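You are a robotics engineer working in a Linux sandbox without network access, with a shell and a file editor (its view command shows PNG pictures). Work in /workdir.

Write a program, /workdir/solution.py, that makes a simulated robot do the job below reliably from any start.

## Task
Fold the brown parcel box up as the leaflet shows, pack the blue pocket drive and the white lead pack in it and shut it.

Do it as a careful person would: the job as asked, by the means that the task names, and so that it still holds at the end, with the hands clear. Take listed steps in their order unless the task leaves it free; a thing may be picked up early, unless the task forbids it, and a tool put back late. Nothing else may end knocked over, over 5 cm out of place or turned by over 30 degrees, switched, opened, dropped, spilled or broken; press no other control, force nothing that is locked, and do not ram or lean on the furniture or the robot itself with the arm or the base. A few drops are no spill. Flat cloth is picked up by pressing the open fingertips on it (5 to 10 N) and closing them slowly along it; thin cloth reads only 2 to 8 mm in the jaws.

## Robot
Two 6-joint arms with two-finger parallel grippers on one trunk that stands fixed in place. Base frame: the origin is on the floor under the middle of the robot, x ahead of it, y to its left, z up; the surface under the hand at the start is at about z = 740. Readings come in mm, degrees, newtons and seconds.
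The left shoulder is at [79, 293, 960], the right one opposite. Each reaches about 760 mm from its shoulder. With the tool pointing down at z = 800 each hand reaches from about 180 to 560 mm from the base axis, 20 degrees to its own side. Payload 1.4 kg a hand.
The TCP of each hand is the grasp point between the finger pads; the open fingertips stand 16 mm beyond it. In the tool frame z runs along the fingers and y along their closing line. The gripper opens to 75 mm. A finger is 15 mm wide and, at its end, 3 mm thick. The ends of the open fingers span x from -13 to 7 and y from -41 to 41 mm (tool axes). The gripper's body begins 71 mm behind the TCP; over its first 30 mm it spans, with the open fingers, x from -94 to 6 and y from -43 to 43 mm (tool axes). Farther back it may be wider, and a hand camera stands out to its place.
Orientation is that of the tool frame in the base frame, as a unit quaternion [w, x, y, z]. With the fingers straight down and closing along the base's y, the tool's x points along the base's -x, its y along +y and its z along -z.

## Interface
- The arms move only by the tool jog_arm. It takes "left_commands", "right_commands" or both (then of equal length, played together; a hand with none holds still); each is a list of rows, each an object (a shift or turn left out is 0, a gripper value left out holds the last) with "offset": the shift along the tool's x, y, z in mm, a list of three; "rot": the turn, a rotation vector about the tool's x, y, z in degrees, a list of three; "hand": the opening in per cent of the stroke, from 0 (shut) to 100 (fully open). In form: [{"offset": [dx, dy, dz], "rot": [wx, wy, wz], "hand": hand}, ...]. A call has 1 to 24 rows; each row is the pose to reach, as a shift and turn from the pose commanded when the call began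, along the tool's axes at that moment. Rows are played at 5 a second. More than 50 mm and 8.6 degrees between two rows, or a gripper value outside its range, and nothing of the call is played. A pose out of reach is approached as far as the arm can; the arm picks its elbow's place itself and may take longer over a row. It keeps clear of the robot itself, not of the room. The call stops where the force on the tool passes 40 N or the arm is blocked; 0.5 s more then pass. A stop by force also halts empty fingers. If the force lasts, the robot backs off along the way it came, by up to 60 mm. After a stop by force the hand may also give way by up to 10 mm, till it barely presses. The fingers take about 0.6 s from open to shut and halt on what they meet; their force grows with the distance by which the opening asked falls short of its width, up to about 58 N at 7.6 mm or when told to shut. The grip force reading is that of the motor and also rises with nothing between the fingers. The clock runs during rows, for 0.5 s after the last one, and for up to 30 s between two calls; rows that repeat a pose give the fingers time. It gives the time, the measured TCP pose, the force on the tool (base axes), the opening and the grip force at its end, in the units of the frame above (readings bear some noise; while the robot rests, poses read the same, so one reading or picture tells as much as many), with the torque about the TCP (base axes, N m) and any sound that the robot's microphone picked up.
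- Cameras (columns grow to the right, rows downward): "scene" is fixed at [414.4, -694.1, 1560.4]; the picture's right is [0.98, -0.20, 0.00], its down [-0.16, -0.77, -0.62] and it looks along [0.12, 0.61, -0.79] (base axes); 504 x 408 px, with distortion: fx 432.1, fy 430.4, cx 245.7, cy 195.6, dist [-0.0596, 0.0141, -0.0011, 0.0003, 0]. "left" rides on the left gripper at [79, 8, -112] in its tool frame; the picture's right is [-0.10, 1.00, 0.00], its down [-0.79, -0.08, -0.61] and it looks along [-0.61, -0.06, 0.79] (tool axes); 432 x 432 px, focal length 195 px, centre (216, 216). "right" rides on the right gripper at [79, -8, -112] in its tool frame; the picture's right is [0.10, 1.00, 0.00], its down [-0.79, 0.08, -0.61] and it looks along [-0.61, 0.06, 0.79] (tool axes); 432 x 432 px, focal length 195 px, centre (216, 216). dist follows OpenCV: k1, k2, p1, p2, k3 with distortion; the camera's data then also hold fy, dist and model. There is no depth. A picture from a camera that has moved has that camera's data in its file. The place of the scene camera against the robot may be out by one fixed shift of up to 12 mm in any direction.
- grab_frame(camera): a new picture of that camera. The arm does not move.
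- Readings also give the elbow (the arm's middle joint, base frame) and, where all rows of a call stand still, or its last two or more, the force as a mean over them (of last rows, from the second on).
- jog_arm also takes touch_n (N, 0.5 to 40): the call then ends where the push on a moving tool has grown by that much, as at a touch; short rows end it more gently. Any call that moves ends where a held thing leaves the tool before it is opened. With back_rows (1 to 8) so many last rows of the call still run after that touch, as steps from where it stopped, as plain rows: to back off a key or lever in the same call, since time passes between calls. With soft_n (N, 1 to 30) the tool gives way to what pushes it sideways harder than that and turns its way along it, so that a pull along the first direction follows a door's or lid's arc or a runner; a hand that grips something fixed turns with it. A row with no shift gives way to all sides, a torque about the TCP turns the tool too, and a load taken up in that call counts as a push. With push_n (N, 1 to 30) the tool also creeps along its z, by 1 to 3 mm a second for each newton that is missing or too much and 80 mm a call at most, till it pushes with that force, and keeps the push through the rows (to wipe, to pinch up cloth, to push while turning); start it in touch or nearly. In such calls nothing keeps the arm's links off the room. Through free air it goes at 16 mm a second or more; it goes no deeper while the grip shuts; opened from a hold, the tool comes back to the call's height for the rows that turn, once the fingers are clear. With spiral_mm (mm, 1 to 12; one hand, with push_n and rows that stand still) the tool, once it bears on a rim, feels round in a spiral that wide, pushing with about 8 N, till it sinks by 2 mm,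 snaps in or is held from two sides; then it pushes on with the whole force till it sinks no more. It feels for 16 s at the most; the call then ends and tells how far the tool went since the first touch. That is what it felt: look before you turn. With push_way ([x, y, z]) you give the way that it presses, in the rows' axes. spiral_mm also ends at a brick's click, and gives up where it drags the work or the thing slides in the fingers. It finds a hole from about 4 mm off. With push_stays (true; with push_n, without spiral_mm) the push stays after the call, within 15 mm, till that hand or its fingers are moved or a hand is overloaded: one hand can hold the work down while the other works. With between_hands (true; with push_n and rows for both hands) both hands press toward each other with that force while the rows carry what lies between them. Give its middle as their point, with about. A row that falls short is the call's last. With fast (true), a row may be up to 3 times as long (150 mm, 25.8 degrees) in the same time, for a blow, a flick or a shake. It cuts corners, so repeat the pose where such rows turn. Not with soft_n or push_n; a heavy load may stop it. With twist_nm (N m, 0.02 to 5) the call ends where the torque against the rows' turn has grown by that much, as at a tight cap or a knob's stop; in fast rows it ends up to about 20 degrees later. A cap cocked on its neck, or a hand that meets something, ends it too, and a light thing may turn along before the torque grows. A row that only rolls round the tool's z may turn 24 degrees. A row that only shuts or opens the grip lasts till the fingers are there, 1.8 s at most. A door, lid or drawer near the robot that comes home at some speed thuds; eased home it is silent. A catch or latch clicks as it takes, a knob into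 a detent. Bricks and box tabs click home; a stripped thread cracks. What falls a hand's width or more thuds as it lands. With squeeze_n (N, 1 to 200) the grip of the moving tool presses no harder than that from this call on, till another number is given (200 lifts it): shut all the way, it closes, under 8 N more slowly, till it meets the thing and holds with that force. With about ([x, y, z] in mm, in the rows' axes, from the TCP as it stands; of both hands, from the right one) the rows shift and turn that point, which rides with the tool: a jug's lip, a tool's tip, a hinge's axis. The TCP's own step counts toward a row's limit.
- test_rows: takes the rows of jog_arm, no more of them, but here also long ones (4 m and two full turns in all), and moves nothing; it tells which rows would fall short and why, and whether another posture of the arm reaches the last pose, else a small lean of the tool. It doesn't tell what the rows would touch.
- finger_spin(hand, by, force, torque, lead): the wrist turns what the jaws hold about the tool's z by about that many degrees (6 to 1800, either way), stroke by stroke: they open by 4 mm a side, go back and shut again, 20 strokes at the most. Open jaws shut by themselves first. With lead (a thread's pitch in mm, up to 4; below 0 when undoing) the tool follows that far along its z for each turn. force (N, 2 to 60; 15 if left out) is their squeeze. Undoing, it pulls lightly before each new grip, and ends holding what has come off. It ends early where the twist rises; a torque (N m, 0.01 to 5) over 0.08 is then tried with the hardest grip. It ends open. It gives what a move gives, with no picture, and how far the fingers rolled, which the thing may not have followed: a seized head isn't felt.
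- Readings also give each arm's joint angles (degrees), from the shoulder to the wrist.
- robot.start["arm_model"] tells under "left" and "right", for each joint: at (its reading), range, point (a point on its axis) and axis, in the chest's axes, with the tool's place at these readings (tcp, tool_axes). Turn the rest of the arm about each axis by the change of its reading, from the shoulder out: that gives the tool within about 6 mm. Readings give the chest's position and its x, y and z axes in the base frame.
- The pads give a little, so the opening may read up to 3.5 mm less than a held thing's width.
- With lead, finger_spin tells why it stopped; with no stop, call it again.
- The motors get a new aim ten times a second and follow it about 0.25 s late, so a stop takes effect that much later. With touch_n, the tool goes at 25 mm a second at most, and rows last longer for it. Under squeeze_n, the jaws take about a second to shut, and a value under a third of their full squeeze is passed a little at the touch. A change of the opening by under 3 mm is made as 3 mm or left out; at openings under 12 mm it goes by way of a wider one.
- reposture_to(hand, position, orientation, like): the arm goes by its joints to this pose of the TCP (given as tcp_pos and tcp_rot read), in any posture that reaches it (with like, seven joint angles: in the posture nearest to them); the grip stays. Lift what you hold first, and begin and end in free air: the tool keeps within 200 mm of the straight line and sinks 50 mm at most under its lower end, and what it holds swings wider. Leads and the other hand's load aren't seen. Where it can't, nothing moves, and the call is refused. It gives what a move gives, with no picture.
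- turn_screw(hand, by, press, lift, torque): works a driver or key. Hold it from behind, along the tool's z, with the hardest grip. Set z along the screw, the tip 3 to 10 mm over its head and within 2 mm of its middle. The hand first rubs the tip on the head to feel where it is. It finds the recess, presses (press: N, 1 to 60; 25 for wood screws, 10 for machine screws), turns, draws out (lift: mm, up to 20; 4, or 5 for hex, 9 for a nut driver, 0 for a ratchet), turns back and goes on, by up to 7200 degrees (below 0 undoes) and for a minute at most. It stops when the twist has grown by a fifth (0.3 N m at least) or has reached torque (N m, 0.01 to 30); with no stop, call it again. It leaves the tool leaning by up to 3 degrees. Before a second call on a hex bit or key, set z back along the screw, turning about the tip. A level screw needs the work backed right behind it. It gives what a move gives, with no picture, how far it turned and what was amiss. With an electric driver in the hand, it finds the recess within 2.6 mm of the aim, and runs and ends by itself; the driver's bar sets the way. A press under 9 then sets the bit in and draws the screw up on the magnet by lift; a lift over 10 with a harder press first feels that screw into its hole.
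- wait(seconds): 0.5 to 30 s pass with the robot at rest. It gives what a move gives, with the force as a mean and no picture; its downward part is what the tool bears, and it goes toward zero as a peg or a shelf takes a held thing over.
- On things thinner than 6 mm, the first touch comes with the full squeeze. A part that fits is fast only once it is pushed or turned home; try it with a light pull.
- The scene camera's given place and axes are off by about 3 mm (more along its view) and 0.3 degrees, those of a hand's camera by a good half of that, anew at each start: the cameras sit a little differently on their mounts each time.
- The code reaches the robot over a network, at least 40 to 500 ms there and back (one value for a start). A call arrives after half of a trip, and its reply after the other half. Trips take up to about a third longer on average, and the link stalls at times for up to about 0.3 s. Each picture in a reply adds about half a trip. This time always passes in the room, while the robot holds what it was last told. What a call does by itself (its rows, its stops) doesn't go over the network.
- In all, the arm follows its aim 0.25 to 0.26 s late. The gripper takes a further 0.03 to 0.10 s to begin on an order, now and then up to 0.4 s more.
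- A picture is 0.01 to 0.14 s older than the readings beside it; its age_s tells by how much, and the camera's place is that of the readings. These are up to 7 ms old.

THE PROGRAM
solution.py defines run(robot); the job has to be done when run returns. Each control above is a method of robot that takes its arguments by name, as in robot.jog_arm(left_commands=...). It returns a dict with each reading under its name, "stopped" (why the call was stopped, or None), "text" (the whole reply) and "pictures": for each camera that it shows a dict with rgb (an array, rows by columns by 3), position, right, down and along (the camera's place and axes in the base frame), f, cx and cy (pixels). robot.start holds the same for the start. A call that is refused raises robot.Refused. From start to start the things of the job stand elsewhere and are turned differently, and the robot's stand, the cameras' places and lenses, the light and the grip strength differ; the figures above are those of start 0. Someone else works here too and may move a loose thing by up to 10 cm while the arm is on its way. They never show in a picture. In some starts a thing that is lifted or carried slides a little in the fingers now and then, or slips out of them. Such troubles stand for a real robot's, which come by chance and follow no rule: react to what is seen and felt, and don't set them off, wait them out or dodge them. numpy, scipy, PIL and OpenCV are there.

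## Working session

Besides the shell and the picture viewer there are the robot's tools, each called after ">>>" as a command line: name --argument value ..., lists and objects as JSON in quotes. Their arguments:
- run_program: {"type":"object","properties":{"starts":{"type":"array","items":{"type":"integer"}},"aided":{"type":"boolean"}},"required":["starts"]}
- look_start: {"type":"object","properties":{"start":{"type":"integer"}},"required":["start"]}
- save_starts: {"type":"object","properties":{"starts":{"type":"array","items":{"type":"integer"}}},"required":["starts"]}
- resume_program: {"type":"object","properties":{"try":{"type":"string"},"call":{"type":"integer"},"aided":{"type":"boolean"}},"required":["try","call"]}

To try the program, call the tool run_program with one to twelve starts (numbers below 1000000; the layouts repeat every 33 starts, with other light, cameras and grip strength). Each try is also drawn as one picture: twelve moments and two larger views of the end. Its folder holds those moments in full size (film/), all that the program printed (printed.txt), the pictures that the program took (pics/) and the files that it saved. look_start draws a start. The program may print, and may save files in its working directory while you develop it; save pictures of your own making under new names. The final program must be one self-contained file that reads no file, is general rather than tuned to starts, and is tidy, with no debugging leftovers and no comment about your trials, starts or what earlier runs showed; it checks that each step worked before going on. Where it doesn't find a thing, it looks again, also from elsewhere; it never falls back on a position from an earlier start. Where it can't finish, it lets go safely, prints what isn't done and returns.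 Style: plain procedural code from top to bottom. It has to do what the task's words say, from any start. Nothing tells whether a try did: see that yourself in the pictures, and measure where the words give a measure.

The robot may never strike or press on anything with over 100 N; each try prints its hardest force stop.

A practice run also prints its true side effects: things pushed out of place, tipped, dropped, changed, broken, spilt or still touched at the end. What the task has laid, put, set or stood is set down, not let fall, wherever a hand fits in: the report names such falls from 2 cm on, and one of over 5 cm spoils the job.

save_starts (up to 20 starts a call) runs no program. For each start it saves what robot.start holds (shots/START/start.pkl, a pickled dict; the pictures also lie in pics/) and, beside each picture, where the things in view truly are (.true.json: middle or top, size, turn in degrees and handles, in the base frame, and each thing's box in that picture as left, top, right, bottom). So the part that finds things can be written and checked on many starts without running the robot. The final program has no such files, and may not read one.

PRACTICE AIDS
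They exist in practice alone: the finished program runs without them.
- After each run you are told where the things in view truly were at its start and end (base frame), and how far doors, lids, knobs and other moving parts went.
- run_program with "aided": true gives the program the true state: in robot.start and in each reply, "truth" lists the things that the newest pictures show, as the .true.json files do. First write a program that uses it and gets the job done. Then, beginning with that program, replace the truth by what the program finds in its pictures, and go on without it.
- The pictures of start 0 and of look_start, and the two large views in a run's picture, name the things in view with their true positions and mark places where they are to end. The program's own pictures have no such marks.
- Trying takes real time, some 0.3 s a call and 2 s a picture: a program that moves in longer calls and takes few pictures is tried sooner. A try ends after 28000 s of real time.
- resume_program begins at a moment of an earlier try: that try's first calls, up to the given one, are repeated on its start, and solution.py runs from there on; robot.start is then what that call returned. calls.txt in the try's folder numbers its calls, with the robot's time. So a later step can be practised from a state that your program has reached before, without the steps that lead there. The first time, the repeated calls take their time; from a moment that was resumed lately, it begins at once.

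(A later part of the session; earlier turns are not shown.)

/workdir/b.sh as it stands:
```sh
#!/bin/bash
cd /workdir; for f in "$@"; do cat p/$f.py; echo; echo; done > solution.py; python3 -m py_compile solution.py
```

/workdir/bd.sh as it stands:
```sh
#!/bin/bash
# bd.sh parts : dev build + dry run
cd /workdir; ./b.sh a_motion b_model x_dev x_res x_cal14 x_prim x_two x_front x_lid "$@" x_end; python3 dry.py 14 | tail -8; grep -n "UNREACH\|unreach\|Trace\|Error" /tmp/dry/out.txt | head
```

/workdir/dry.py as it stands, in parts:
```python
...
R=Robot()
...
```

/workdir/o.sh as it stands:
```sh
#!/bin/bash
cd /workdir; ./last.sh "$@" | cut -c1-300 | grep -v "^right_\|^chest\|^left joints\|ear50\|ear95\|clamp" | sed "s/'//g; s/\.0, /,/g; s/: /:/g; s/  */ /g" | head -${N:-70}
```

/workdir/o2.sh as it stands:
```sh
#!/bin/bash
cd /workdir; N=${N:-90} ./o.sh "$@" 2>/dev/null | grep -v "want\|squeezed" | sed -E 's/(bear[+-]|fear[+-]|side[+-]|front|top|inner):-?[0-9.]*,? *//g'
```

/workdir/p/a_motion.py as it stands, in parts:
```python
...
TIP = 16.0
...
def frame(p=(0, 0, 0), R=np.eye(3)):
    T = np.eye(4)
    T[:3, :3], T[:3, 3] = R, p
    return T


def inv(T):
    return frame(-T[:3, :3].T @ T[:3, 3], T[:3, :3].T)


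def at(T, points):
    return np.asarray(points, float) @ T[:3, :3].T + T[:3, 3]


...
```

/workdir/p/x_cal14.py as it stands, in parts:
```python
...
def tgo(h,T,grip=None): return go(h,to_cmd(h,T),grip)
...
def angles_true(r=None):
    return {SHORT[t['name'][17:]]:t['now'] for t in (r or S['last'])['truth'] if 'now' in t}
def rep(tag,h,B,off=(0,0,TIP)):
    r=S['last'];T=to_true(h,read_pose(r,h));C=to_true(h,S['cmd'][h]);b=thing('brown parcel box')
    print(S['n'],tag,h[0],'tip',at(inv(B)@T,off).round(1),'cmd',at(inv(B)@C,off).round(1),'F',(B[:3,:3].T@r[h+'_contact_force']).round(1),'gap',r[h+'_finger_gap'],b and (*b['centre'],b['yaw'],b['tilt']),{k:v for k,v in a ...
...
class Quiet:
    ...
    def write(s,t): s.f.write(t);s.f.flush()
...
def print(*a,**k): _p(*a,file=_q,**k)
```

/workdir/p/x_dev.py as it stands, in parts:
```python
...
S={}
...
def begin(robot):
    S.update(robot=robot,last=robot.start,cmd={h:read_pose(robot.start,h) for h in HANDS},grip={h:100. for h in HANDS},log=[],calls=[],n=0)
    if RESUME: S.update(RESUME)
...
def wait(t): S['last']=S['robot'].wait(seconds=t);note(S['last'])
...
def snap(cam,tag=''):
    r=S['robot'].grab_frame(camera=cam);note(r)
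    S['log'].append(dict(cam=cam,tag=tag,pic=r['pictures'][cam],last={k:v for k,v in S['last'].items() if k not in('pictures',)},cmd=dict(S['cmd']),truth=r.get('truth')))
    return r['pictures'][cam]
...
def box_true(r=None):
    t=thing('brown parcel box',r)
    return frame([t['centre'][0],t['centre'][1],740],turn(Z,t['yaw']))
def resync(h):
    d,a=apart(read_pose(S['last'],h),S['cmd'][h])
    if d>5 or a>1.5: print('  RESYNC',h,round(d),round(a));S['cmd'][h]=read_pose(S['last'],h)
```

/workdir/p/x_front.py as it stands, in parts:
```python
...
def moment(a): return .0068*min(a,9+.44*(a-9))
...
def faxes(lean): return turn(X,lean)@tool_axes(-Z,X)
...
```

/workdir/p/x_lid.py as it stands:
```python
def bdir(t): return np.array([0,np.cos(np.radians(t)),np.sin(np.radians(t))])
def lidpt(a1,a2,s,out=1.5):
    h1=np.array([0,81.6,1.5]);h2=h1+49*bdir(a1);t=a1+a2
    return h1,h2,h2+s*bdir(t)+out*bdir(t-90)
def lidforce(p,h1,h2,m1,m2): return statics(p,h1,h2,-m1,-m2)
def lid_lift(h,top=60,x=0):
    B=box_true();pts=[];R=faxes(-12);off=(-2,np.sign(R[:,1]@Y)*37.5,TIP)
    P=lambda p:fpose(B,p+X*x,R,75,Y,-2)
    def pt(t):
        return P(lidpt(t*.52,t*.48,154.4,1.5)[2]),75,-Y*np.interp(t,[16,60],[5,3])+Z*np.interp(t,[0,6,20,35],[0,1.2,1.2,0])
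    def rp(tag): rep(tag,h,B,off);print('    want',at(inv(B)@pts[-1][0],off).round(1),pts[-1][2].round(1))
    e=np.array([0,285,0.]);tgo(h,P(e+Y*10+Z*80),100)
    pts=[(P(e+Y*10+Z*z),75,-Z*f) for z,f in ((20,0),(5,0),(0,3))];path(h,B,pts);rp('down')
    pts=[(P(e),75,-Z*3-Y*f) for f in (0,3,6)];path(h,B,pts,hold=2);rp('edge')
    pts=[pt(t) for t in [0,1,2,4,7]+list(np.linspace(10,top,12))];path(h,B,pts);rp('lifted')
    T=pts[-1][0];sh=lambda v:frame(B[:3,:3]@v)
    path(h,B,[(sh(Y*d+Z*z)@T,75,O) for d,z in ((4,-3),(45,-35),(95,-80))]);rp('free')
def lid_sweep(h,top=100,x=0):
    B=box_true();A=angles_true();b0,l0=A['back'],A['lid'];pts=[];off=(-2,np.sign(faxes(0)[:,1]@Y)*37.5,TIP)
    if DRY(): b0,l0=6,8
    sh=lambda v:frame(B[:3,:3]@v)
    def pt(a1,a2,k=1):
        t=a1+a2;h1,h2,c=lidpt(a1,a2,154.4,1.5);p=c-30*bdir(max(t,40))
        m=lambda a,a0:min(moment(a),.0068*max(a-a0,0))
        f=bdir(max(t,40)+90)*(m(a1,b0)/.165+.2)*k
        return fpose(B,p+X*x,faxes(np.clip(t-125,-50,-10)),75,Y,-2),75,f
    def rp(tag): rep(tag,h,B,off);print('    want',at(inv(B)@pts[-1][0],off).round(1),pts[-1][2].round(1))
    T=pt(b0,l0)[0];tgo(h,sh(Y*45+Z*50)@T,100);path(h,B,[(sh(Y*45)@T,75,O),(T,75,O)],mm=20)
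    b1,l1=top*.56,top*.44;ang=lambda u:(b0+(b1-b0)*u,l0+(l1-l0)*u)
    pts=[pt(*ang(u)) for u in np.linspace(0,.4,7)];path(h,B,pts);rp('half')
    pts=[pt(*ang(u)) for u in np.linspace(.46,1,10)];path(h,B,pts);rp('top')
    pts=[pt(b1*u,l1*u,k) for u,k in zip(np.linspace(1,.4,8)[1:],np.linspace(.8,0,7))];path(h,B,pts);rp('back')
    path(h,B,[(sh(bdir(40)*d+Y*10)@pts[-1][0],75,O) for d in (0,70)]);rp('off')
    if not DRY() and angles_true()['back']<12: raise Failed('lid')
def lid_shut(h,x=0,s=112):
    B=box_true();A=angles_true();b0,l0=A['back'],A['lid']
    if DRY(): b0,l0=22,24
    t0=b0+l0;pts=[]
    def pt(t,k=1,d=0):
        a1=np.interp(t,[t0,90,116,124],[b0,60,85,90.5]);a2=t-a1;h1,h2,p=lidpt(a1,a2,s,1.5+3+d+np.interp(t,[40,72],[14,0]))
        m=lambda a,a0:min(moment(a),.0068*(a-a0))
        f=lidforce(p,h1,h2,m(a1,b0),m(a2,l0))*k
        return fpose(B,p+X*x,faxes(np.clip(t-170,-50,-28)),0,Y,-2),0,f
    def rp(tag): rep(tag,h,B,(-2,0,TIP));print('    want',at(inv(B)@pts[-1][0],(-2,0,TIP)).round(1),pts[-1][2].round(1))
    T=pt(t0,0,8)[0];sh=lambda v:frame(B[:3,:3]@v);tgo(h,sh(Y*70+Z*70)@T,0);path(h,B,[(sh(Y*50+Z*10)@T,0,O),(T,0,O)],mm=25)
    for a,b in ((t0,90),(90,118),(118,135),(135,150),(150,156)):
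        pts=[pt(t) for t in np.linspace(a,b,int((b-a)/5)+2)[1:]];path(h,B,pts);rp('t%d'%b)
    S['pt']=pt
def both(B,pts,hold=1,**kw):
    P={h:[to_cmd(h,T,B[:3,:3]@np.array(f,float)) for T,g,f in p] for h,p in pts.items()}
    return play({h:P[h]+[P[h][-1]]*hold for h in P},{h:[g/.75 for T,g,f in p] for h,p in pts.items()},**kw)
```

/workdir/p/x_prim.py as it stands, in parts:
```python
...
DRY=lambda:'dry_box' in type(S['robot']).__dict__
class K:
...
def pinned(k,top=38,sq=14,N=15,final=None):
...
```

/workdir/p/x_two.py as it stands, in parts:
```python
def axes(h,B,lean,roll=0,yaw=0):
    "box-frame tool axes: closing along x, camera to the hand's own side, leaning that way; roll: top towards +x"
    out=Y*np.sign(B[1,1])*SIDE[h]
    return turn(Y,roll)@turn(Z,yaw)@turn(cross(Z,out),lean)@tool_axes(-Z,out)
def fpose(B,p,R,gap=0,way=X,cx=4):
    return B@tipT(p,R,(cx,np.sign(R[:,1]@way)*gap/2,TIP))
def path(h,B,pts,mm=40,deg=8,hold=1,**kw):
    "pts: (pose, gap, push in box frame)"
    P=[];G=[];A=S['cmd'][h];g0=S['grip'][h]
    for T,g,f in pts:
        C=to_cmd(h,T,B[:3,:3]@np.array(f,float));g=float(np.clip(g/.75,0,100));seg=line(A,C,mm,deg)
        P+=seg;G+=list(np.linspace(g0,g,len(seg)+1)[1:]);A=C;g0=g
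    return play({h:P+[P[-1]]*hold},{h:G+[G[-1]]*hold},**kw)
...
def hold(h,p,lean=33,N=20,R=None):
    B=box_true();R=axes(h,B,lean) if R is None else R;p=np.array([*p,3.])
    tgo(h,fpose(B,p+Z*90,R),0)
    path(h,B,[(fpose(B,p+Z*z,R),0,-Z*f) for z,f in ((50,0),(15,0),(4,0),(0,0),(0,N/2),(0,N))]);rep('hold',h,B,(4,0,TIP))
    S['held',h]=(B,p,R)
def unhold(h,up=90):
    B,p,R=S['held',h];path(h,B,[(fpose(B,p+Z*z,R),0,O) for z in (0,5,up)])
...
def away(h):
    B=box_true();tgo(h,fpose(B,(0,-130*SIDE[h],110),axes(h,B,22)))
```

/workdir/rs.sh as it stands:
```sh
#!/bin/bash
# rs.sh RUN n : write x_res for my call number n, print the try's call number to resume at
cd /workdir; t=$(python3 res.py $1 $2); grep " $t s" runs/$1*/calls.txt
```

```bash
cd /workdir
cat p/e13.py p/e8.py p/e11.py p/e12.py; for r in 035 036 037 038; do echo $r; head -3 runs/$r*/out.txt | cut -c1-150; done; cat res.py; grep -n "flap\|wing" runs/037*/out.txt | sed -E "s/'(bear[+-]|fear[+-]|side[+-]|front|top|inner)': -?[0-9.]*,? *//g" | cut -c1-200 | head -40
```

```text
def run(robot):
    begin(robot);L,R='left','right'
    for name,cam in (('wing+',(0,-1,0)),('wing-',(0,-1,0))):
        k=K(R,name,cam);tgo(R,k.T((0,0,100),0,0),100)
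        for i in range(6):
            k=K(R,name,cam)
            if k.th>84: break
            pinned(k,final=174 if k.th>45 else None)
        snap('right')
    snap('scene')
def run(robot):
    begin(robot);L,R='left','right'
    S['held',L]=(box_true(),np.array([0,-70,3.]),axes(L,box_true(),33))
    push_side(R,1,55,82,166);push_side(R,-1,55,88,160);snap('scene')
    unhold(L);away(R);away(L)
    clamp(R,1,63);ear(L,1,-1);unclamp(R);away(R);away(L)
    clamp(R,-1,63);ear(L,-1,-1,lean=27,roll=12);unclamp(R);away(R);away(L)
    clamp(L,1,-46);ear(R,1,1);unclamp(L);away(L);away(R)
    clamp(L,-1,-46,th=86,lean=38);ear(R,-1,1,th=86);unclamp(L);away(L);away(R)
    snap('scene');snap('left');snap('right')
    hold(R,(0,45))
    front_lift(L);front_roll(L);snap('scene');snap('left');snap('right')
def tabpos():
    a=angles_true();t=np.cumsum([a['front'],a['top'],a['inner']]);return (np.array([0,-81.6,1.5])+49*ydir(t[0])+6.7*ydir(t[1])+49.7*ydir(t[2]))[1:].round(2)
def run(robot):
    begin(robot);L,R='left','right';B=box_true();x=8
    def rp(tag): rep(tag,L,B,(-2,np.sign(faxes(0)[:,1]@Y)*S['last']['left_finger_gap']/2,TIP));print('   grip',S['last']['left_grasp_force'],tabpos())
    def low(gap,z,lean=0,f=0,fy=0,g=None): return fpose(B,(x,-83.1+gap,z),faxes(lean),gap,Y,-2),gap if g is None else g,-Z*f+Y*fy
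    path(L,B,[low(28,8,0,-3)],hold=2,squeeze_n=200);rp('raise')
    path(L,B,[low(g,9) for g in (24,20,16)]+[low(9.7,9,g=0)],hold=5);rp('squeeze')
    path(L,B,[low(9.7,9,0,f,g=0) for f in (8,16,24)],hold=3);rp('down')
    path(L,B,[low(9.7,9,0,24,-f,g=0) for f in (3,6)],hold=3);rp('down-y')
    path(L,B,[low(9.7,9,0,16,-6,g=12.5)],hold=4);rp('12.5')
    path(L,B,[low(9.7,7,0,10,-6,g=0)],hold=4);rp('again')
    path(L,B,[low(g,6) for g in (13,20,30,45)],hold=2);rp('open')
def tabpos():
    a=angles_true();t=np.cumsum([a['front'],a['top'],a['inner']]);return (np.array([0,-81.6,1.5])+49*ydir(t[0])+6.7*ydir(t[1])+49.7*ydir(t[2]))[1:].round(2)
def run(robot):
    begin(robot);L,R='left','right';B=box_true();x=8
    def rp(tag): rep(tag,L,B,(-2,0,TIP));print('   grip',S['last']['left_grasp_force'],tabpos())
    trun(L,[frame(Z*70)@to_true(L,S['cmd'][L])],mm=30);rp('up')
    R0=faxes(0);P=lambda z,f:(fpose(B,(x,-76,z),R0,0,Y,-2),0,-Z*f)
    path(L,B,[P(70,0)],hold=3)
    path(L,B,[P(58,0),P(54,0),P(53,5)],hold=3);rp('5')
    for f in (10,15,20,28): path(L,B,[P(52,f)],hold=3);rp(str(f))
    path(L,B,[P(52,0),P(90,0)]);rp('up');S['held',R]=(B,np.array([0,45,3.]),axes(R,B,33));unhold(R);away(R);away(L);snap('left');snap('right');snap('scene')
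035
186 down b=10 r tip [-9.  -0.5  0.1] cmd [-8.3  7.2 -8.1] F [ 0.7 -0.2 19.6] gap 57.2 (410.0, -83.0, 741.0, 176.0, 0) {'bear+': 84.3, 'bear-': 83.8, '
187 squeezed r tip [-8.5 -0.4  0.1] cmd [-8.2  7.3 -8. ] F [ 1.8 -1.7 19.8] gap 51.1 (409.0, -85.0, 742.0, 176.0, 0) {'bear+': 84.2, 'bear-': 83.7, 'f
188 rolled r tip [-10.3   0.3  -1.7] cmd [-43.   12.9 -23. ] F [ 4.  -2.5 17.8] gap 39.6 (410.0, -80.0, 742.0, 176.0, 0) {'flap': 44.2, 'bear+': 84.0,
036
186 down b=10 r tip [-9.  -0.5  0.1] cmd [-8.3  7.2 -8.1] F [ 0.7 -0.2 19.6] gap 57.2 (410.0, -83.0, 741.0, 176.0, 0) {'bear+': 84.3, 'bear-': 83.8, '
187 squeezed r tip [-8.5 -0.4  0.1] cmd [-8.2  7.3 -8. ] F [ 1.8 -1.7 19.8] gap 51.1 (409.0, -85.0, 742.0, 176.0, 0) {'bear+': 84.2, 'bear-': 83.7, 't
188 rolled r tip [-10.3   0.3  -1.7] cmd [-43.   12.9 -23. ] F [ 4.  -2.5 17.8] gap 39.6 (410.0, -80.0, 742.0, 176.0, 0) {'flap': 44.2, 'bear+': 84.0,
037
186 down b=10 r tip [-8.8 -0.8  0.1] cmd [-8.3  7.2 -8.1] F [ 0.3 -1.4 19.5] gap 57.2 (410.0, -83.0, 741.0, 176.0, 0) {'bear+': 84.3, 'bear-': 83.8, '
187 squeezed r tip [-8.8 -0.6  0. ] cmd [-8.2  7.3 -8. ] F [ 2.7  0.2 20.6] gap 50.9 (410.0, -84.0, 742.0, 176.0, 0) {'bear+': 84.2, 'bear-': 83.7, 't
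188 rolled r tip [-10.5   0.3  -2. ] cmd [-43.   12.9 -23. ] F [ 3.   3.4 16.1] gap 36.7 (410.0, -78.0, 742.0, 176.0, 0) {'flap': 40.6, 'bear+': 84.0,
038
204 down b=10 r tip [-6.8 -0.3  1. ] cmd [ 5.6 -6.7 -4.1] F [-2.4  0.  19.1] gap 57.8 (409.0, -85.0, 742.0, 176.0, 0) {'flap': 91.8, 'bear+': 83.7, 'b
205 squeezed r tip [-6.8  0.4  1.2] cmd [ 4.4 -6.8 -3.8] F [ 0.3 -1.6 16.9] gap 49.1 (408.0, -85.0, 742.0, 176.0, 0) {'flap': 91.8, 'bear+': 83.7, 'be
206 rolled r tip [-12.1   0.4  -2.2] cmd [-46.2 -10.9 -23.1] F [ 4.6  0.7 11.9] gap 34.9 (409.0, -85.0, 742.0, 176.0, 0) {'wing+': 11.1, 'flap': 91.8,
# res.py RUN CALL : write p/x_res.py holding the commanded state after that call
import sys,pickle,glob,numpy as np
C=pickle.load(open(glob.glob(f'runs/{sys.argv[1]}*/calls.pkl')[0],'rb'))
c=[c for c in C if c['n']==int(sys.argv[2])][0]
open('p/x_res.py','w').write("RESUME=dict(n=%d,grip=%r,cmd={%s})\n"%(c['n'],{h:float(g) for h,g in c['grip'].items()},','.join("%r:np.array(%r)"%(h,T.tolist()) for h,T in c['cmd'].items())))
pickle.dump(c['r'],open('/tmp/res_reply.pkl','wb'));print(c['r']['time_s'])
3:188 rolled r tip [-10.5   0.3  -2. ] cmd [-43.   12.9 -23. ] F [ 3.   3.4 16.1] gap 36.7 (410.0, -78.0, 742.0, 176.0, 0) {'flap': 40.6, }
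4:189 up r tip [-9.3 -0.7 56.6] cmd [-10.1  -0.9  58.1] F [ 0.8  5.8 -2.5] gap 75.1 (410.0, -77.0, 742.0, 176.0, 0) {'flap': 20.1, }
5:191 down b=29 r tip [-28.8  -0.7   0. ] cmd [-27.5   7.2  -8. ] F [-0.6 -1.  21.2] gap 74.5 (410.0, -77.0, 741.0, 176.0, 0) {'flap': 20.1, }
6:192 squeezed r tip [-26.7  -0.3  -0.3] cmd [-27.4   7.2  -8. ] F [ 2.1  1.2 22.7] gap 68.2 (410.0, -80.0, 742.0, 176.0, 0) {'flap': 20.2, }
7:193 rolled r tip [-32.5   0.4  -1.7] cmd [-62.7  14.8 -23.9] F [ 2.2 -3.5 18.3] gap 35.5 (410.0, -80.0, 741.0, 176.0, 0) {'flap': 110.3, }
8:194 up r tip [-29.2  -1.8  57.9] cmd [-29.5  -0.9  58.1] F [ 0.1 -5.1  0.5] gap 75.1 (410.0, -80.0, 741.0, 176.0, 0) {'flap': 57.6, }
9:196 down b=45 r tip [-44.7  -1.2   0.2] cmd [-43.4   7.1  -8. ] F [-1.2  3.  20.5] gap 74.5 (410.0, -80.0, 741.0, 176.0, 0) {'flap': 57.6, }
10:197 squeezed r tip [-43.8  -1.3   0.2] cmd [-43.3   7.1  -7.9] F [ 0.6 -2.2 18.6] gap 60.5 (409.0, -84.0, 741.0, 176.0, 0) {'flap': 66.5, }
11:198 rolled r tip [-44.   -0.4  -0.4] cmd [-79.   15.5 -24.7] F [ 4.3 -3.  17.2] gap 35.8 (409.0, -85.0, 741.0, 176.0, 0) {'flap': 128.3, }
12:199 flat r tip [-41.9  -0.5   0.3] cmd [-58.5   8.6  -9.6] F [ 0.3  1.8 18.2] gap 13.5 (409.0, -85.0, 742.0, 176.0, 0) {'flap': 172.0, }
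13:201 up r tip [-44.2  -2.4  56.1] cmd [-45.6  -0.8  58.1] F [-0.8  1.5 -2.6] gap 74.7 (409.0, -85.0, 741.0, 176.0, 0) {'flap': 91.8, }
14:205 down b=10 r tip [-7.6  0.1  1.1] cmd [ 0.5 -9.8 -4.6] F [-2.2 -0.2 23.5] gap 57.8 (409.0, -85.0, 741.0, 176.0, 0) {'flap': 91.8, }
```

```bash
cd /workdir && python3 - <<'E'
s=open('p/x_lid.py').read()
s=s.replace("pts=[];R=faxes(-12);off","pts=[];R=faxes(-38);off").replace("(P(e+Y*10+Z*z),75,-Z*f) for z,f in ((20,0),(5,0),(0,3))","(P(e+Y*d+Z*z),75,-Z*f) for d,z,f in ((35,20,0),(20,5,0),(12,0,3))").replace("tgo(h,P(e+Y*10+Z*80),100)","tgo(h,P(e+Y*45+Z*80),100)")
s=s.replace("(135,150),(150,156)):","):")
open('p/x_lid.py','w').write(s)
E
cat > p/e14.py <<'E'
def run(robot):
    begin(robot);L,R='left','right'
    for name,cam in (('wing+',(0,-1,0)),('wing-',(0,-1,0))):
        k=K(R,name,cam);tgo(R,k.T((0,0,100),0,0),100)
        for i in range(6):
            k=K(R,name,cam)
            if k.th>84 or DRY(): break
            pinned(k,final=174 if k.th>45 else None)
    away(R);away(L);hold(L,(0,-30),N=15);lid_lift(R);lid_sweep(R);snap('scene');unhold(L,120)
    B=box_true();R0=faxes(48);P=lambda z,f,y=-77:(fpose(B,(0,y,z),R0,0,Y,-2),0,-Z*f+Y*f*.3)
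    tgo(L,P(100,0)[0],0);path(L,B,[P(65,0),P(56,0),P(52,5),P(52,10)],hold=2);rep('strip',L,B,(-2,0,TIP))
    lid_shut(R);B=box_true();f0=angles_true().get('flap',57)
    path(L,B,[P(52,0),P(60,0,-82),P(70,0,-110)])
    path(R,B,[S['pt'](t) for t in (140,145,150,156)]);rep('t156',R,B,(-2,0,TIP))
    def tuck(t,a,d=0):
        p=lidpt(90.5,t-90.5,152.9,0)[2]+26*bdir(t+a)+(3.5+d)*bdir(t+a-90)
        return fpose(B,p,R0,0,Y,-2),0,bdir(t+a+90)*max(a-f0,0)*.09
    path(L,B,[P(105,0,-115),tuck(156,f0,12)]+[tuck(156,a) for a in np.linspace(f0,108,8)],hold=2);rep('tuck',L,B,(-2,0,TIP))
    snap('scene');snap('left');snap('right')
    T=np.linspace(158,168,6);both(B,{L:[tuck(t,106) for t in T],R:[S['pt'](t) for t in T]},hold=2);rep('tucked',L,B,(-2,0,TIP));rep('tucked',R,B,(-2,0,TIP))
    path(L,B,[P(60,0,-80),P(80,0,-120)])
    for t in (173,177,181):
        path(R,B,[S['pt'](t-2),S['pt'](t)],hold=2);rep('t%d'%t,R,B,(-2,0,TIP))
    T=S['pt'](180)[0]
    path(R,B,[(T,0,O),(frame(Z*10)@T,0,O),(frame(Z*80)@T,0,O)],mm=15,hold=3);rep('off',R,B,(-2,0,TIP));wait(20);rep('off',R,B,(-2,0,TIP))
    snap('scene');snap('left');snap('right')
E
./rs.sh 037 194; ./bd.sh e14
```

```text
300 712.5 s jog_arm
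 0
dry: calls 43 time 93
```

>>> resume_program --try "037_start14" --call 300 --aided true

```text
start 14: the program ran to its end; ended at 836 s after 53 calls; force stops 1, the hardest at 40 N; side effects: carton is still touched; picture: runs/046_start14/film.png
truly, at the start (base frame, mm): brown parcel box middle [457.0, -95.0, 741.0], turned -170.0 degrees; blue pocket drive middle [451.0, 251.0, 748.0], turned 68.0 degrees; brown parcel box inside top [458.0, -97.0, 743.0], turned -170.0 degrees; white lead pack middle [299.0, 215.0, 750.0], turned -19.0 degrees; brown parcel box right side middle [350.0, -114.0, 741.0], turned to 0.0 degrees (shut 90.0, open 0.0); brown parcel box right front ear middle [332.0, -8.0, 741.0], turned to -0.0 degrees (shut 90.0, open 0.0); brown parcel box front wall middle [439.0, 9.0, 741.0], turned to -0.0 degrees (shut 90.0, open 0.0); brown parcel box right back ear middle [368.0, -218.0, 741.0], turned to 0.0 degrees (shut 90.0, open 0.0); brown parcel box wall top middle [435.0, 37.0, 741.0], turned to -0.0 degrees (shut 90.0, open 0.0); brown parcel box inner wall middle [430.0, 64.0, 741.0], turned to 0.0 degrees (shut 90.0, open 0.0); brown parcel box back wall middle [475.0, -200.0, 741.0], turned to -0.0 degrees (shut 90.0, open 0.0); brown parcel box left side middle [565.0, -77.0, 741.0], turned to 0.0 degrees (shut 90.0, open 0.0); brown parcel box left front ear middle [546.0, 29.0, 741.0], turned to -0.0 degrees (shut 90.0, open 0.0); brown parcel box right lid wing middle [396.0, -320.0, 741.0], turned to 0.0 degrees (shut 90.0, open 0.0); brown parcel box left back ear middle [582.0, -181.0, 741.0], turned to 0.0 degrees (shut 90.0, open 0.0); brown parcel box lid middle [493.0, -300.0, 741.0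], turned to 0.0 degrees (shut 90.0, open 0.0)
truly, at the end (base frame, mm): brown parcel box middle [395.0, -67.0, 741.0], turned 175.0 degrees; blue pocket drive middle [451.0, 251.0, 748.0], turned 68.0 degrees; brown parcel box inside top [395.0, -69.0, 743.0], turned 175.0 degrees; white lead pack middle [299.0, 215.0, 750.0], turned -19.0 degrees; brown parcel box lid flap middle [371.0, -361.0, 758.0], turned to 57.2 degrees (shut 90.0, open 0.0); brown parcel box inner wall middle [401.0, 7.0, 766.0], turned to 85.9 degrees (shut 90.0, open 0.0); brown parcel box front wall middle [401.0, 14.0, 766.0], turned to 89.4 degrees (shut 90.0, open 0.0); brown parcel box wall top middle [401.0, 11.0, 790.0], turned to 93.3 degrees (shut 90.0, open 0.0); brown parcel box right front ear middle [346.0, 15.0, 766.0], turned to 89.6 degrees (shut 90.0, open 0.0); brown parcel box lid middle [378.0, -274.0, 741.0], turned to -0.0 degrees (shut 90.0, open 0.0); brown parcel box left side middle [479.0, -74.0, 766.0], turned to 89.7 degrees (shut 90.0, open 0.0); brown parcel box right side middle [311.0, -61.0, 766.0], turned to 89.6 degrees (shut 90.0, open 0.0); brown parcel box right lid wing middle [298.0, -271.0, 760.0], turned to 89.1 degrees (shut 90.0, open 0.0); brown parcel box left lid wing middle [457.0, -284.0, 760.0], turned to 91.1 degrees (shut 90.0, open 0.0); brown parcel box right back ear middle [332.0, -144.0, 766.0], turned to 83.6 degrees (shut 90.0, open 0.0); brown parcel box left back ear middle [445.0, -153.0, 766.0], turned to 83.1 degrees (shut 90.0, open 0.0)
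truly, parts that move: brown parcel box right side turns from 90 (shut) to 0 (open) degrees: 0 at the start, 0 to 89.8 on the way, 89.6 at the end; brown parcel box right front ear turns from 90 (shut) to 0 (open) degrees: -0 at the start, -0 to 89.6 on the way, 89.6 at the end; brown parcel box front wall turns from 90 (shut) to 0 (open) degrees: -0 at the start, -0 to 89.4 on the way, 89.4 at the end; brown parcel box right back ear turns from 90 (shut) to 0 (open) degrees: 0 at the start, 0 to 84.3 on the way, 83.6 at the end; brown parcel box wall top turns from 90 (shut) to 0 (open) degrees: -0 at the start, -0 to 93.5 on the way, 93.3 at the end; brown parcel box inner wall turns from 90 (shut) to 0 (open) degrees: 0 at the start, 0 to 85.9 on the way, 85.9 at the end; brown parcel box back wall turns from 90 (shut) to 0 (open) degrees: -0 at the start, -0.5 to 0.2 on the way, 0 at the end; brown parcel box left side turns from 90 (shut) to 0 (open) degrees: 0 at the start, 0 to 89.8 on the way, 89.7 at the end
```

```bash
cd /workdir && ./o2.sh 3 0.9 6 | grep -v "down b\|rolled\|flat" | tail -38
```

```text
runs/046_start14
200 up r tip [-8.9 0.7 55.9] cmd [-9.8 0.2 58. ] F [-3.1 -0.3 0.4] gap 74.7 (410,-79,742,176,0) {wing+:11.9, flap:57.5, }
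205 up r tip [-26. 0.7 55.9] cmd [-27.1 0.2 58. ] F [-3. -0.4 -1.1] gap 75.1 (418,-74,742,179,0) {wing+:32.5, flap:57.4, }
210 up r tip [-32.7 0.8 56.2] cmd [-32.6 0.1 58. ] F [-3.5 -0.6 -1.8] gap 74.9 (417,-74,742,179,0) {wing+:61.5, flap:57.4, }
217 up r tip [-46.3 0.2 57.4] cmd [-47.4 0.1 58. ] F [-1.2 0.9 -2.1] gap 75.1 (417,-74,742,179,0) {wing+:89.5, flap:57.4, }
223 up r tip [-9.6 -1.4 56.5] cmd [-10.2 -0.1 58. ] F [-5.5 -0.8 0.6] gap 75.1 (415,-74,742,179,0) {wing-:10.6, flap:57.3, wing+:89.4, }
228 up r tip [-28. -0.9 58.5] cmd [-27.3 -0.1 58. ] F [-6.1 0.4 -0.1] gap 74.9 (401,-69,742,176,0) {wing-:27.7, flap:57.2, wing+:89.2, }
233 up r tip [-31.2 -1.2 59. ] cmd [-31.3 -0.1 58. ] F [-4.5 -0.9 0.4] gap 74.9 (398,-68,742,176,0) {wing-:55.3, flap:57.2, wing+:89.1, }
240 up r tip [-44.9 -0.5 57. ] cmd [-44.1 -0.1 58. ] F [-5.5 -0.8 1. ] gap 75.1 (394,-67,742,175,0) {wing-:91.1, flap:57.2, wing+:89.1, }
244 hold l tip [ 3. -33.6 -0.2] cmd [ 16.8 -56.3 -17.7] F [ 3.4 -1. 22.6] gap 0.0 (394,-67,741,175,0) {wing+:89.1, wing-:91.1, flap:57.2}
246 down r tip [ -0.5 304.8 0. ] cmd [ -2.5 302.2 -4.2] F [-3.6 6.7 10.7] gap 74.7 (394,-67,741,175,0) {flap:57.2, wing+:89.1, wing-:91.1, }
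 !! 836.1 ow 4 (right hand):the force on the tool passed its limit at 40 N (the readings are from after the stop); the commanded pose is now the measured one]
Traceback (most recent call last):
 File "solution.py", line 652, in run
 try:_run(robot)
 ~~~~^^^^^^^
 File "solution.py", line 630, in run
 away(R);away(L);hold(L,(0,-30),N=15);lid_lift(R);lid_sweep(R);snap(scene);unhold(L,120)
 ~~~~~~~~^^^
 File "solution.py", line 582, in lid_lift
 pts=[(P(e),75,-Z*3-Y*f) for f in (0,3,6)];path(h,B,pts,hold=2);rp(edge)
 ~~~~^^^^^^^^^^^^^^^^
 File "solution.py", line 466, in path
 return play({h:P+[P[-1]]*hold},{h:G+[G[-1]]*hold},**kw)
 File "solution.py", line 310, in play
 if not S.get(lenient):raise Failed(short)
 ^^^^^^^^^^^^^^^^^^^^^
<run_path>.Failed:short
```

```bash
cd /workdir && python3 - <<'E'
s=open('p/x_lid.py').read()
i=s.index('def lid_lift');j=s.index('def lid_sweep')
s=s[:i]+'''def lid_lift(h,top=60,x=0):
    B=box_true();pts=[];R=faxes(-42);off=(-2,np.sign(R[:,1]@Y)*37.5,TIP);f0=57 if DRY() else angles_true()['flap']
    P=lambda p:fpose(B,p+X*x,R,75,Y,-2)
    def pt(t,k=1,d=0):
        p=lidpt(t*.52,t*.48,152.9,0)[2]+7*bdir(t+f0)+1.5*bdir(t+f0-90)
        return P(p+Y*d),75,(-Y*np.interp(t,[16,60],[4,3])+Z*np.interp(t,[0,6,20,35],[0,1.2,1.2,0]))*k
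    def rp(tag): rep(tag,h,B,off);print('    want',at(inv(B)@pts[-1][0],off).round(1),pts[-1][2].round(1))
    tgo(h,frame(Z*70)@pt(0,0,45)[0],100)
    pts=[(frame(Z*15)@pt(0,0,35)[0],75,O),pt(0,0,20),pt(0,0,8),pt(0,0),pt(0,.5),pt(0)];path(h,B,pts,hold=2,mm=25);rp('edge')
    pts=[pt(t) for t in [1,2,4,7]+list(np.linspace(10,top,12))];path(h,B,pts);rp('lifted')
    T=pts[-1][0];sh=lambda v:frame(B[:3,:3]@v)
    path(h,B,[(sh(Y*d+Z*z)@T,75,O) for d,z in ((4,-3),(50,-35),(125,-80))]);rp('free')
'''+s[j:]
s=s.replace("tgo(h,sh(Y*45+Z*50)@T,100);path(h,B,[(sh(Y*45)@T,75,O),(T,75,O)],mm=20)","tgo(h,sh(Y*70+Z*50)@T,100);path(h,B,[(sh(Y*60+Z*5)@T,75,O),(T,75,O)],mm=20)")
s=s.replace("tgo(h,sh(Y*70+Z*70)@T,0);path(h,B,[(sh(Y*50+Z*10)@T,0,O)","tgo(h,sh(Y*90+Z*90)@T,0);path(h,B,[(sh(Y*60+Z*10)@T,0,O)")
open('p/x_lid.py','w').write(s)
s=open('p/e14.py').read()
i=s.index("    for name,cam in");j=s.index("lid_lift(R)")
s=s[:i]+"    S['held',L]=(box_true(),np.array([0,-30,3.]),axes(L,box_true(),33));"+s[j:]
open('p/e14.py','w').write(s)
E
./rs.sh 046 244; ./bd.sh e14
```

```text
350 829.3 s jog_arm
 0
dry: calls 36 time 79
```

>>> resume_program --try "046_start14" --call 350 --aided true

```text
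start 14: the program ran to its end; ended at 917 s after 35 calls; force stops 0; side effects: carton lid is still touched; picture: runs/047_start14/film.png
truly, at the start (base frame, mm): brown parcel box middle [457.0, -95.0, 741.0], turned -170.0 degrees; blue pocket drive middle [451.0, 251.0, 748.0], turned 68.0 degrees; brown parcel box inside top [458.0, -97.0, 743.0], turned -170.0 degrees; white lead pack middle [299.0, 215.0, 750.0], turned -19.0 degrees; brown parcel box right side middle [350.0, -114.0, 741.0], turned to 0.0 degrees (shut 90.0, open 0.0); brown parcel box right front ear middle [332.0, -8.0, 741.0], turned to -0.0 degrees (shut 90.0, open 0.0); brown parcel box front wall middle [439.0, 9.0, 741.0], turned to -0.0 degrees (shut 90.0, open 0.0); brown parcel box right back ear middle [368.0, -218.0, 741.0], turned to 0.0 degrees (shut 90.0, open 0.0); brown parcel box wall top middle [435.0, 37.0, 741.0], turned to -0.0 degrees (shut 90.0, open 0.0); brown parcel box inner wall middle [430.0, 64.0, 741.0], turned to 0.0 degrees (shut 90.0, open 0.0); brown parcel box back wall middle [475.0, -200.0, 741.0], turned to -0.0 degrees (shut 90.0, open 0.0); brown parcel box left side middle [565.0, -77.0, 741.0], turned to 0.0 degrees (shut 90.0, open 0.0); brown parcel box left front ear middle [546.0, 29.0, 741.0], turned to -0.0 degrees (shut 90.0, open 0.0); brown parcel box right lid wing middle [396.0, -320.0, 741.0], turned to 0.0 degrees (shut 90.0, open 0.0); brown parcel box left back ear middle [582.0, -181.0, 741.0], turned to 0.0 degrees (shut 90.0, open 0.0); brown parcel box lid middle [493.0, -300.0, 741.0], turned to 0.0 degrees (shut 90.0, open 0.0)
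truly, at the end (base frame, mm): brown parcel box middle [415.0, 184.0, 755.0], turned 175.0 degrees; blue pocket drive middle [451.0, 262.0, 748.0], turned 72.0 degrees; brown parcel box inside top [415.0, 182.0, 756.0], turned 175.0 degrees; white lead pack middle [292.0, 257.0, 750.0], turned 15.0 degrees; brown parcel box wall top middle [422.0, 256.0, 813.0], turned to 93.1 degrees (shut 90.0, open 0.0); brown parcel box lid flap middle [396.0, -28.0, 900.0], turned to 57.7 degrees (shut 90.0, open 0.0); brown parcel box inner wall middle [422.0, 255.0, 789.0], turned to 86.1 degrees (shut 90.0, open 0.0); brown parcel box front wall middle [422.0, 262.0, 790.0], turned to 89.4 degrees (shut 90.0, open 0.0); brown parcel box right front ear middle [367.0, 263.0, 789.0], turned to 89.6 degrees (shut 90.0, open 0.0); brown parcel box lid middle [400.0, 11.0, 821.0], turned to 34.9 degrees (shut 90.0, open 0.0); brown parcel box left lid wing middle [480.0, 17.0, 835.0], turned to 90.0 degrees (shut 90.0, open 0.0); brown parcel box right side middle [331.0, 188.0, 779.0], turned to 89.7 degrees (shut 90.0, open 0.0); brown parcel box right lid wing middle [322.0, 31.0, 835.0], turned to 89.0 degrees (shut 90.0, open 0.0); brown parcel box left side middle [499.0, 174.0, 780.0], turned to 89.6 degrees (shut 90.0, open 0.0); brown parcel box right back ear middle [352.0, 106.0, 769.0], turned to 84.0 degrees (shut 90.0, open 0.0); brown parcel box left back ear middle [465.0, 96.0, 770.0], turned to 83.5 degrees (shut 90.0, open 0.0)
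truly, parts that move: brown parcel box right side turns from 90 (shut) to 0 (open) degrees: 0 at the start, 0 to 89.7 on the way, 89.7 at the end; brown parcel box right front ear turns from 90 (shut) to 0 (open) degrees: -0 at the start, -0 to 89.6 on the way, 89.6 at the end; brown parcel box front wall turns from 90 (shut) to 0 (open) degrees: -0 at the start, -0 to 90.5 on the way, 89.4 at the end; brown parcel box right back ear turns from 90 (shut) to 0 (open) degrees: 0 at the start, 0 to 87.1 on the way, 84 at the end; brown parcel box wall top turns from 90 (shut) to 0 (open) degrees: -0 at the start, -0 to 93.4 on the way, 93.1 at the end; brown parcel box inner wall turns from 90 (shut) to 0 (open) degrees: 0 at the start, 0 to 86.1 on the way, 86.1 at the end; brown parcel box back wall turns from 90 (shut) to 0 (open) degrees: -0 at the start, -0.5 to 53.9 on the way, 22 at the end; brown parcel box left side turns from 90 (shut) to 0 (open) degrees: 0 at the start, 0 to 89.8 on the way, 89.6 at the end
```

```bash
cd /workdir && ./o2.sh 3 0.9 6 | grep -v "down b\|rolled\|flat" | tail -38
```

```text
runs/047_start14
246 edge r tip [ 2.1 287.4 6.2] cmd [ 2.5 277.9 11.8] F [-1.7 1.7 -1. ] gap 75.1 (394,-67,741,175,0) {flap:57.8, wing+:89.1, wing-:91.1, }
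247 lifted r tip [ 0.4 195.3 167. ] cmd [ 1. 191.2 169.8] F [-0.9 2. -0.8] gap 75.1 (394,-67,741,175,0) {flap:63.2, lid:43.3, wing+:89.1, back:16.3, wing-:91.1}
248 free r tip [ -1.1 322.2 87.1] cmd [ 0.1 323.1 86.2] F [ 2.4 -1.9 0. ] gap 75.1 (394,-67,741,175,0) {flap:57.7, lid:13.1, wing+:89.1, wing-:91.1}
251 half r tip [ -0.2 211.7 110.8] cmd [ 0.7 209.2 113.3] F [ 3.5 -1.3 -1.2] gap 75.1 (395,-67,741,175,0) {flap:57.6, lid:35.3, wing+:89.1, wing-:91.1, back:14.8}
252 top r tip [ 0.1 87.7 164. ] cmd [ -0.6 85. 165.7] F [ 3.4 0.8 -1.3] gap 75.1 (395,-67,741,175,0) {flap:57.6, lid:57.6, wing+:89.1, wing-:91.1, back:45.5}
253 back r tip [ 0.1 224.4 99.4] cmd [ 0.1 223.2 99. ] F [ 2.4 -1. 1.2] gap 75.1 (395,-67,741,175,0) {flap:57.5, lid:25.2, wing+:89.1, wing-:91.1, back:16.8}
254 off r tip [ -1. 287.9 145. ] cmd [ 0.1 286.8 144. ] F [ 2.6 -1.7 -0.3] gap 75.1 (395,-67,741,175,0) {flap:57.5, back:15.7, lid:24.2, wing+:89.1, wing-:91.1}
258 strip l tip [ 2.8 -77.3 49.9] cmd [ 0. -87.1 32.4] F [ 1.3 -1.2 11.6] gap 0.0 (395,-67,741,175,0) {flap:57.5, lid:24,wing+:89.1, wing-:91.1, back:15.5}
261 t90 r tip [ 1.8 103.7 167.9] cmd [ 2.5 101.8 171. ] F [-2. 2.2 -0.3] gap 0.2 (395,-67,742,175,0) {flap:57.5, lid:54.7, wing+:89.1, wing-:91.1, back:42.5, }
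262 t118 r tip [ 2.7 21.1 182.9] cmd [ 2.7 21.6 175.3] F [2.2 3.9 5.6] gap 0.2 (395,-67,748,175,5) {flap:57.4, lid:65.8, wing+:89.1, wing-:90.8, back:53.9, }
263 t135 r tip [ -0.5 -5.1 141.7] cmd [ -1. -4.9 141.2] F [-2.8 0.3 -0.7] gap 0.2 (409,117,742,176,0) {flap:57.3, back:28.6, lid:37.8, wing+:89.1, wing-:90.1, }
265 t156 r tip [ 1.4 164. 100.5] cmd [ 0. 163.3 100. ] F [-0.3 0.7 1. ] gap 0.2 (409,123,741,176,0) {lid:41.1, flap:57.2, wing+:89.1, wing-:90.1, back:28.2, }
266 tuck l tip [ 1.7 -57.2 91.3] cmd [ 0.7 -56.9 92.9] F [-2. -1. 0.7] gap 0.0 (409,123,741,176,0) {lid:40.8, flap:57.2, wing+:89,wing-:90.1, back:28.5, }
270 tucked l tip [ 1.3 -61.9 62.1] cmd [ 0.9 -61.4 63.4] F [-0.2 0.7 1.1] gap 0.0 (409,123,741,176,0) {lid:57.7, flap:60.2, wing+:89,wing-:90.1, back:14.3, }
270 tucked r tip [ 1.6 158.9 78.4] cmd [ 0.5 158.3 75.8] F [0. 0.8 3.9] gap 0.2 (409,123,741,176,0) {lid:57.7, flap:60.2, wing+:89,wing-:90.1, back:14.3, }
272 t173 r tip [ 1.4 156.8 67.3] cmd [ 0.7 157.6 65.5] F [-0.6 1. 1.7] gap 0.4 (412,161,752,175,7) {lid:40.8, flap:58.8, wing+:89,wing-:90.1, back:23.8, }
273 t177 r tip [ 2.1 157.5 58.2] cmd [ 0.9 157.5 57.1] F [2.8 1.6 1. ] gap 0.4 (414,174,753,175,8) {lid:36.2, flap:58.8, wing+:89,wing-:90.1, back:23.6, }
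274 t181 r tip [ 2. 157.7 50.1] cmd [ 1.1 158. 48.8] F [-0.1 -0. 1.2] gap 0.4 (415,184,754,175,9) {lid:34.3, flap:58.8, wing-:90.1, wing+:89,back:22,}
275 off r tip [ -0.3 155.7 134. ] cmd [ 0.7 153.8 134.9] F [ 0.3 -1.2 -1.2] gap 0.4 (415,184,755,175,7) {flap:57.8, lid:34.9, wing-:90,wing+:89,}
276 off r tip [ -0.7 155.6 134.7] cmd [ 0.7 153.8 134.9] F [-0.5 -0.2 -0.5] gap 0.4 (415,184,755,175,7) {flap:57.7, lid:34.9, wing-:90,wing+:89,}
```

```bash
cd /workdir
cat >> p/x_lid.py <<'E'
def back_up(h,top=91,x=0):
    B=box_true();f0=57 if DRY() else angles_true()['flap'];pts=[]
    def pt(t,gap=0,s=17,pull=0):
        f=np.interp(t,[0,30],[f0,42]);p=lidpt(t,0,152.9+pull,0)[2]+s*bdir(t+f)+X*x
        return fpose(B,p,faxes(t+f-90),0,Y,-2),gap,bdir(t+90)*min(t/15,1)*(gap==0)
    def rp(tag): rep(tag,h,B,(-2,0,TIP));print('    want',at(inv(B)@pts[-1][0],(-2,0,TIP)).round(1),pts[-1][2].round(1))
    tgo(h,pt(0,30,90)[0],40);pts=[pt(0,30,s) for s in (45,17)];path(h,B,pts,mm=25);rp('over')
    path(h,B,[pt(0,0)],hold=3,squeeze_n=200);rp('pinch')
    pts=[pt(t,pull=min(t/20,1.5)) for t in np.linspace(3,45,8)];path(h,B,pts);rp('45')
    pts=[pt(t,pull=1.5) for t in np.linspace(50,top,8)];path(h,B,pts,hold=2);rp('top')
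    pts=[pt(t) for t in np.linspace(top,42,8)[1:]];path(h,B,pts);rp('back')
    pts=[pt(42,g,s) for g,s in ((15,17),(40,17),(40,17),(40,70))];path(h,B,pts);rp('off');resync(h)
E
python3 - <<'E'
s=open('/workdir/p/x_lid.py').read()
s=s.replace("b0,l0=22,24","b0,l0=40,0").replace("[t0,90,116,124],[b0,60,85,90.5]","[t0,105],[b0,90.5]").replace("min(moment(a),.0068*(a-a0))","min(.15,.003*(a-a0))")
s=s.replace("((t0,90),(90,118),(118,135),)","((t0,80),(80,105),(105,120),(120,135))")
open('/workdir/p/x_lid.py','w').write(s)
E
grep -n "for a,b in" p/x_lid.py; sed -i 's/lid_lift(R);lid_sweep(R)/back_up(R)/' p/e14.py; ./bd.sh e14
```

```text
46:    for a,b in ((t0,80),(80,105),(105,120),(120,135)):
DRY reach 5 right [30. 41. 57. 98. 22. 35.] -10
DRY reach 5 right [ 34.  52.  41. 110.  25.  41.] -22
DRY reach 5 right [ 38.  68.  14. 127.  27.  47.] -39
DRY reach 5 right [ 38.  68.  14. 127.  27.  47.] -39
DRY reach 5 right [ 38.  68.  14. 127.  27.  47.] -39
DRY reach 6 right [ 33.  49.  45. 107.  25.  40.] -19
DRY reach 6 right [29. 38. 62. 94. 21. 33.] -6 8
dry: calls 34 time 73
7:  UNREACH right [25. 36. 64. 93. 22. 33.] -0.9034160248661038
8:  UNREACH right [ 30.  45.  52. 103.  25.  39.] -9.909703914095985
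9:  UNREACH right [ 34.  57.  31. 117.  28.  45.] -21.509640464678114
10:  UNREACH right [ 37.  68.  14. 129.  30.  51.] -49.58979287940045
13:  UNREACH right [ 33.  54.  37. 113.  28.  44.] -18.510542294807195
14:  UNREACH right [28. 41. 57. 99. 24. 37.] -5.889828081115425
```

>>> resume_program --try "046_start14" --call 350 --aided true

```text
start 14: the program ran to its end; ended at 841 s after 5 calls; force stops 0; side effects: carton is still touched; carton flap is still touched; picture: runs/048_start14/film.png
truly, at the start (base frame, mm): brown parcel box middle [457.0, -95.0, 741.0], turned -170.0 degrees; blue pocket drive middle [451.0, 251.0, 748.0], turned 68.0 degrees; brown parcel box inside top [458.0, -97.0, 743.0], turned -170.0 degrees; white lead pack middle [299.0, 215.0, 750.0], turned -19.0 degrees; brown parcel box right side middle [350.0, -114.0, 741.0], turned to 0.0 degrees (shut 90.0, open 0.0); brown parcel box right front ear middle [332.0, -8.0, 741.0], turned to -0.0 degrees (shut 90.0, open 0.0); brown parcel box front wall middle [439.0, 9.0, 741.0], turned to -0.0 degrees (shut 90.0, open 0.0); brown parcel box right back ear middle [368.0, -218.0, 741.0], turned to 0.0 degrees (shut 90.0, open 0.0); brown parcel box wall top middle [435.0, 37.0, 741.0], turned to -0.0 degrees (shut 90.0, open 0.0); brown parcel box inner wall middle [430.0, 64.0, 741.0], turned to 0.0 degrees (shut 90.0, open 0.0); brown parcel box back wall middle [475.0, -200.0, 741.0], turned to -0.0 degrees (shut 90.0, open 0.0); brown parcel box left side middle [565.0, -77.0, 741.0], turned to 0.0 degrees (shut 90.0, open 0.0); brown parcel box left front ear middle [546.0, 29.0, 741.0], turned to -0.0 degrees (shut 90.0, open 0.0); brown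 parcel box right lid wing middle [396.0, -320.0, 741.0], turned to 0.0 degrees (shut 90.0, open 0.0); brown parcel box left back ear middle [582.0, -181.0, 741.0], turned to 0.0 degrees (shut 90.0, open 0.0); brown parcel box lid middle [493.0, -300.0, 741.0], turned to 0.0 degrees (shut 90.0, open 0.0)
truly, at the end (base frame, mm): brown parcel box middle [397.0, -69.0, 741.0], turned 177.0 degrees; brown parcel box inside top [397.0, -70.0, 743.0], turned 177.0 degrees; white lead pack middle [299.0, 215.0, 750.0], turned -19.0 degrees; brown parcel box lid flap middle [392.0, -195.0, 952.0], turned to 33.6 degrees (shut 90.0, open 0.0); brown parcel box inner wall middle [401.0, 6.0, 766.0], turned to 85.9 degrees (shut 90.0, open 0.0); brown parcel box front wall middle [401.0, 13.0, 766.0], turned to 89.4 degrees (shut 90.0, open 0.0); brown parcel box wall top middle [401.0, 10.0, 790.0], turned to 93.3 degrees (shut 90.0, open 0.0); brown parcel box right side middle [313.0, -65.0, 766.0], turned to 89.5 degrees (shut 90.0, open 0.0); brown parcel box left side middle [481.0, -73.0, 766.0], turned to 89.5 degrees (shut 90.0, open 0.0); brown parcel box lid middle [392.0, -190.0, 858.0], turned to 23.6 degrees (shut 90.0, open 0.0); brown parcel box right lid wing middle [313.0, -168.0, 864.0], turned to 89.1 degrees (shut 90.0, open 0.0); brown parcel box right back ear middle [337.0, -146.0, 766.0], turned to 87.2 degrees (shut 90.0, open 0.0); brown parcel box left back ear middle [450.0, -151.0, 766.0], turned to 87.2 degrees (shut 90.0, open 0.0); brown parcel box back wall middle [393.0, -164.0, 762.0], turned to 56.7 degrees (shut 90.0, open 0.0); brown parcel box left lid wing middle [472.0, -176.0, 864.0], turned to 91.1 degrees (shut 90.0, open 0.0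); leaflet middle [724.0, -62.0, 873.0], turned -82.0 degrees
truly, parts that move: brown parcel box right side turns from 90 (shut) to 0 (open) degrees: 0 at the start, 0 to 89.6 on the way, 89.5 at the end; brown parcel box right front ear turns from 90 (shut) to 0 (open) degrees: -0 at the start, -0 to -0 on the way, -0 at the end; brown parcel box front wall turns from 90 (shut) to 0 (open) degrees: -0 at the start, -0 to 89.4 on the way, 89.4 at the end; brown parcel box right back ear turns from 90 (shut) to 0 (open) degrees: 0 at the start, 0 to 87.2 on the way, 87.2 at the end; brown parcel box wall top turns from 90 (shut) to 0 (open) degrees: -0 at the start, -0 to 93.3 on the way, 93.3 at the end; brown parcel box inner wall turns from 90 (shut) to 0 (open) degrees: 0 at the start, 0 to 85.9 on the way, 85.9 at the end; brown parcel box back wall turns from 90 (shut) to 0 (open) degrees: -0 at the start, -0 to 56.7 on the way, 56.7 at the end; brown parcel box left side turns from 90 (shut) to 0 (open) degrees: 0 at the start, 0 to 89.7 on the way, 89.5 at the end
```

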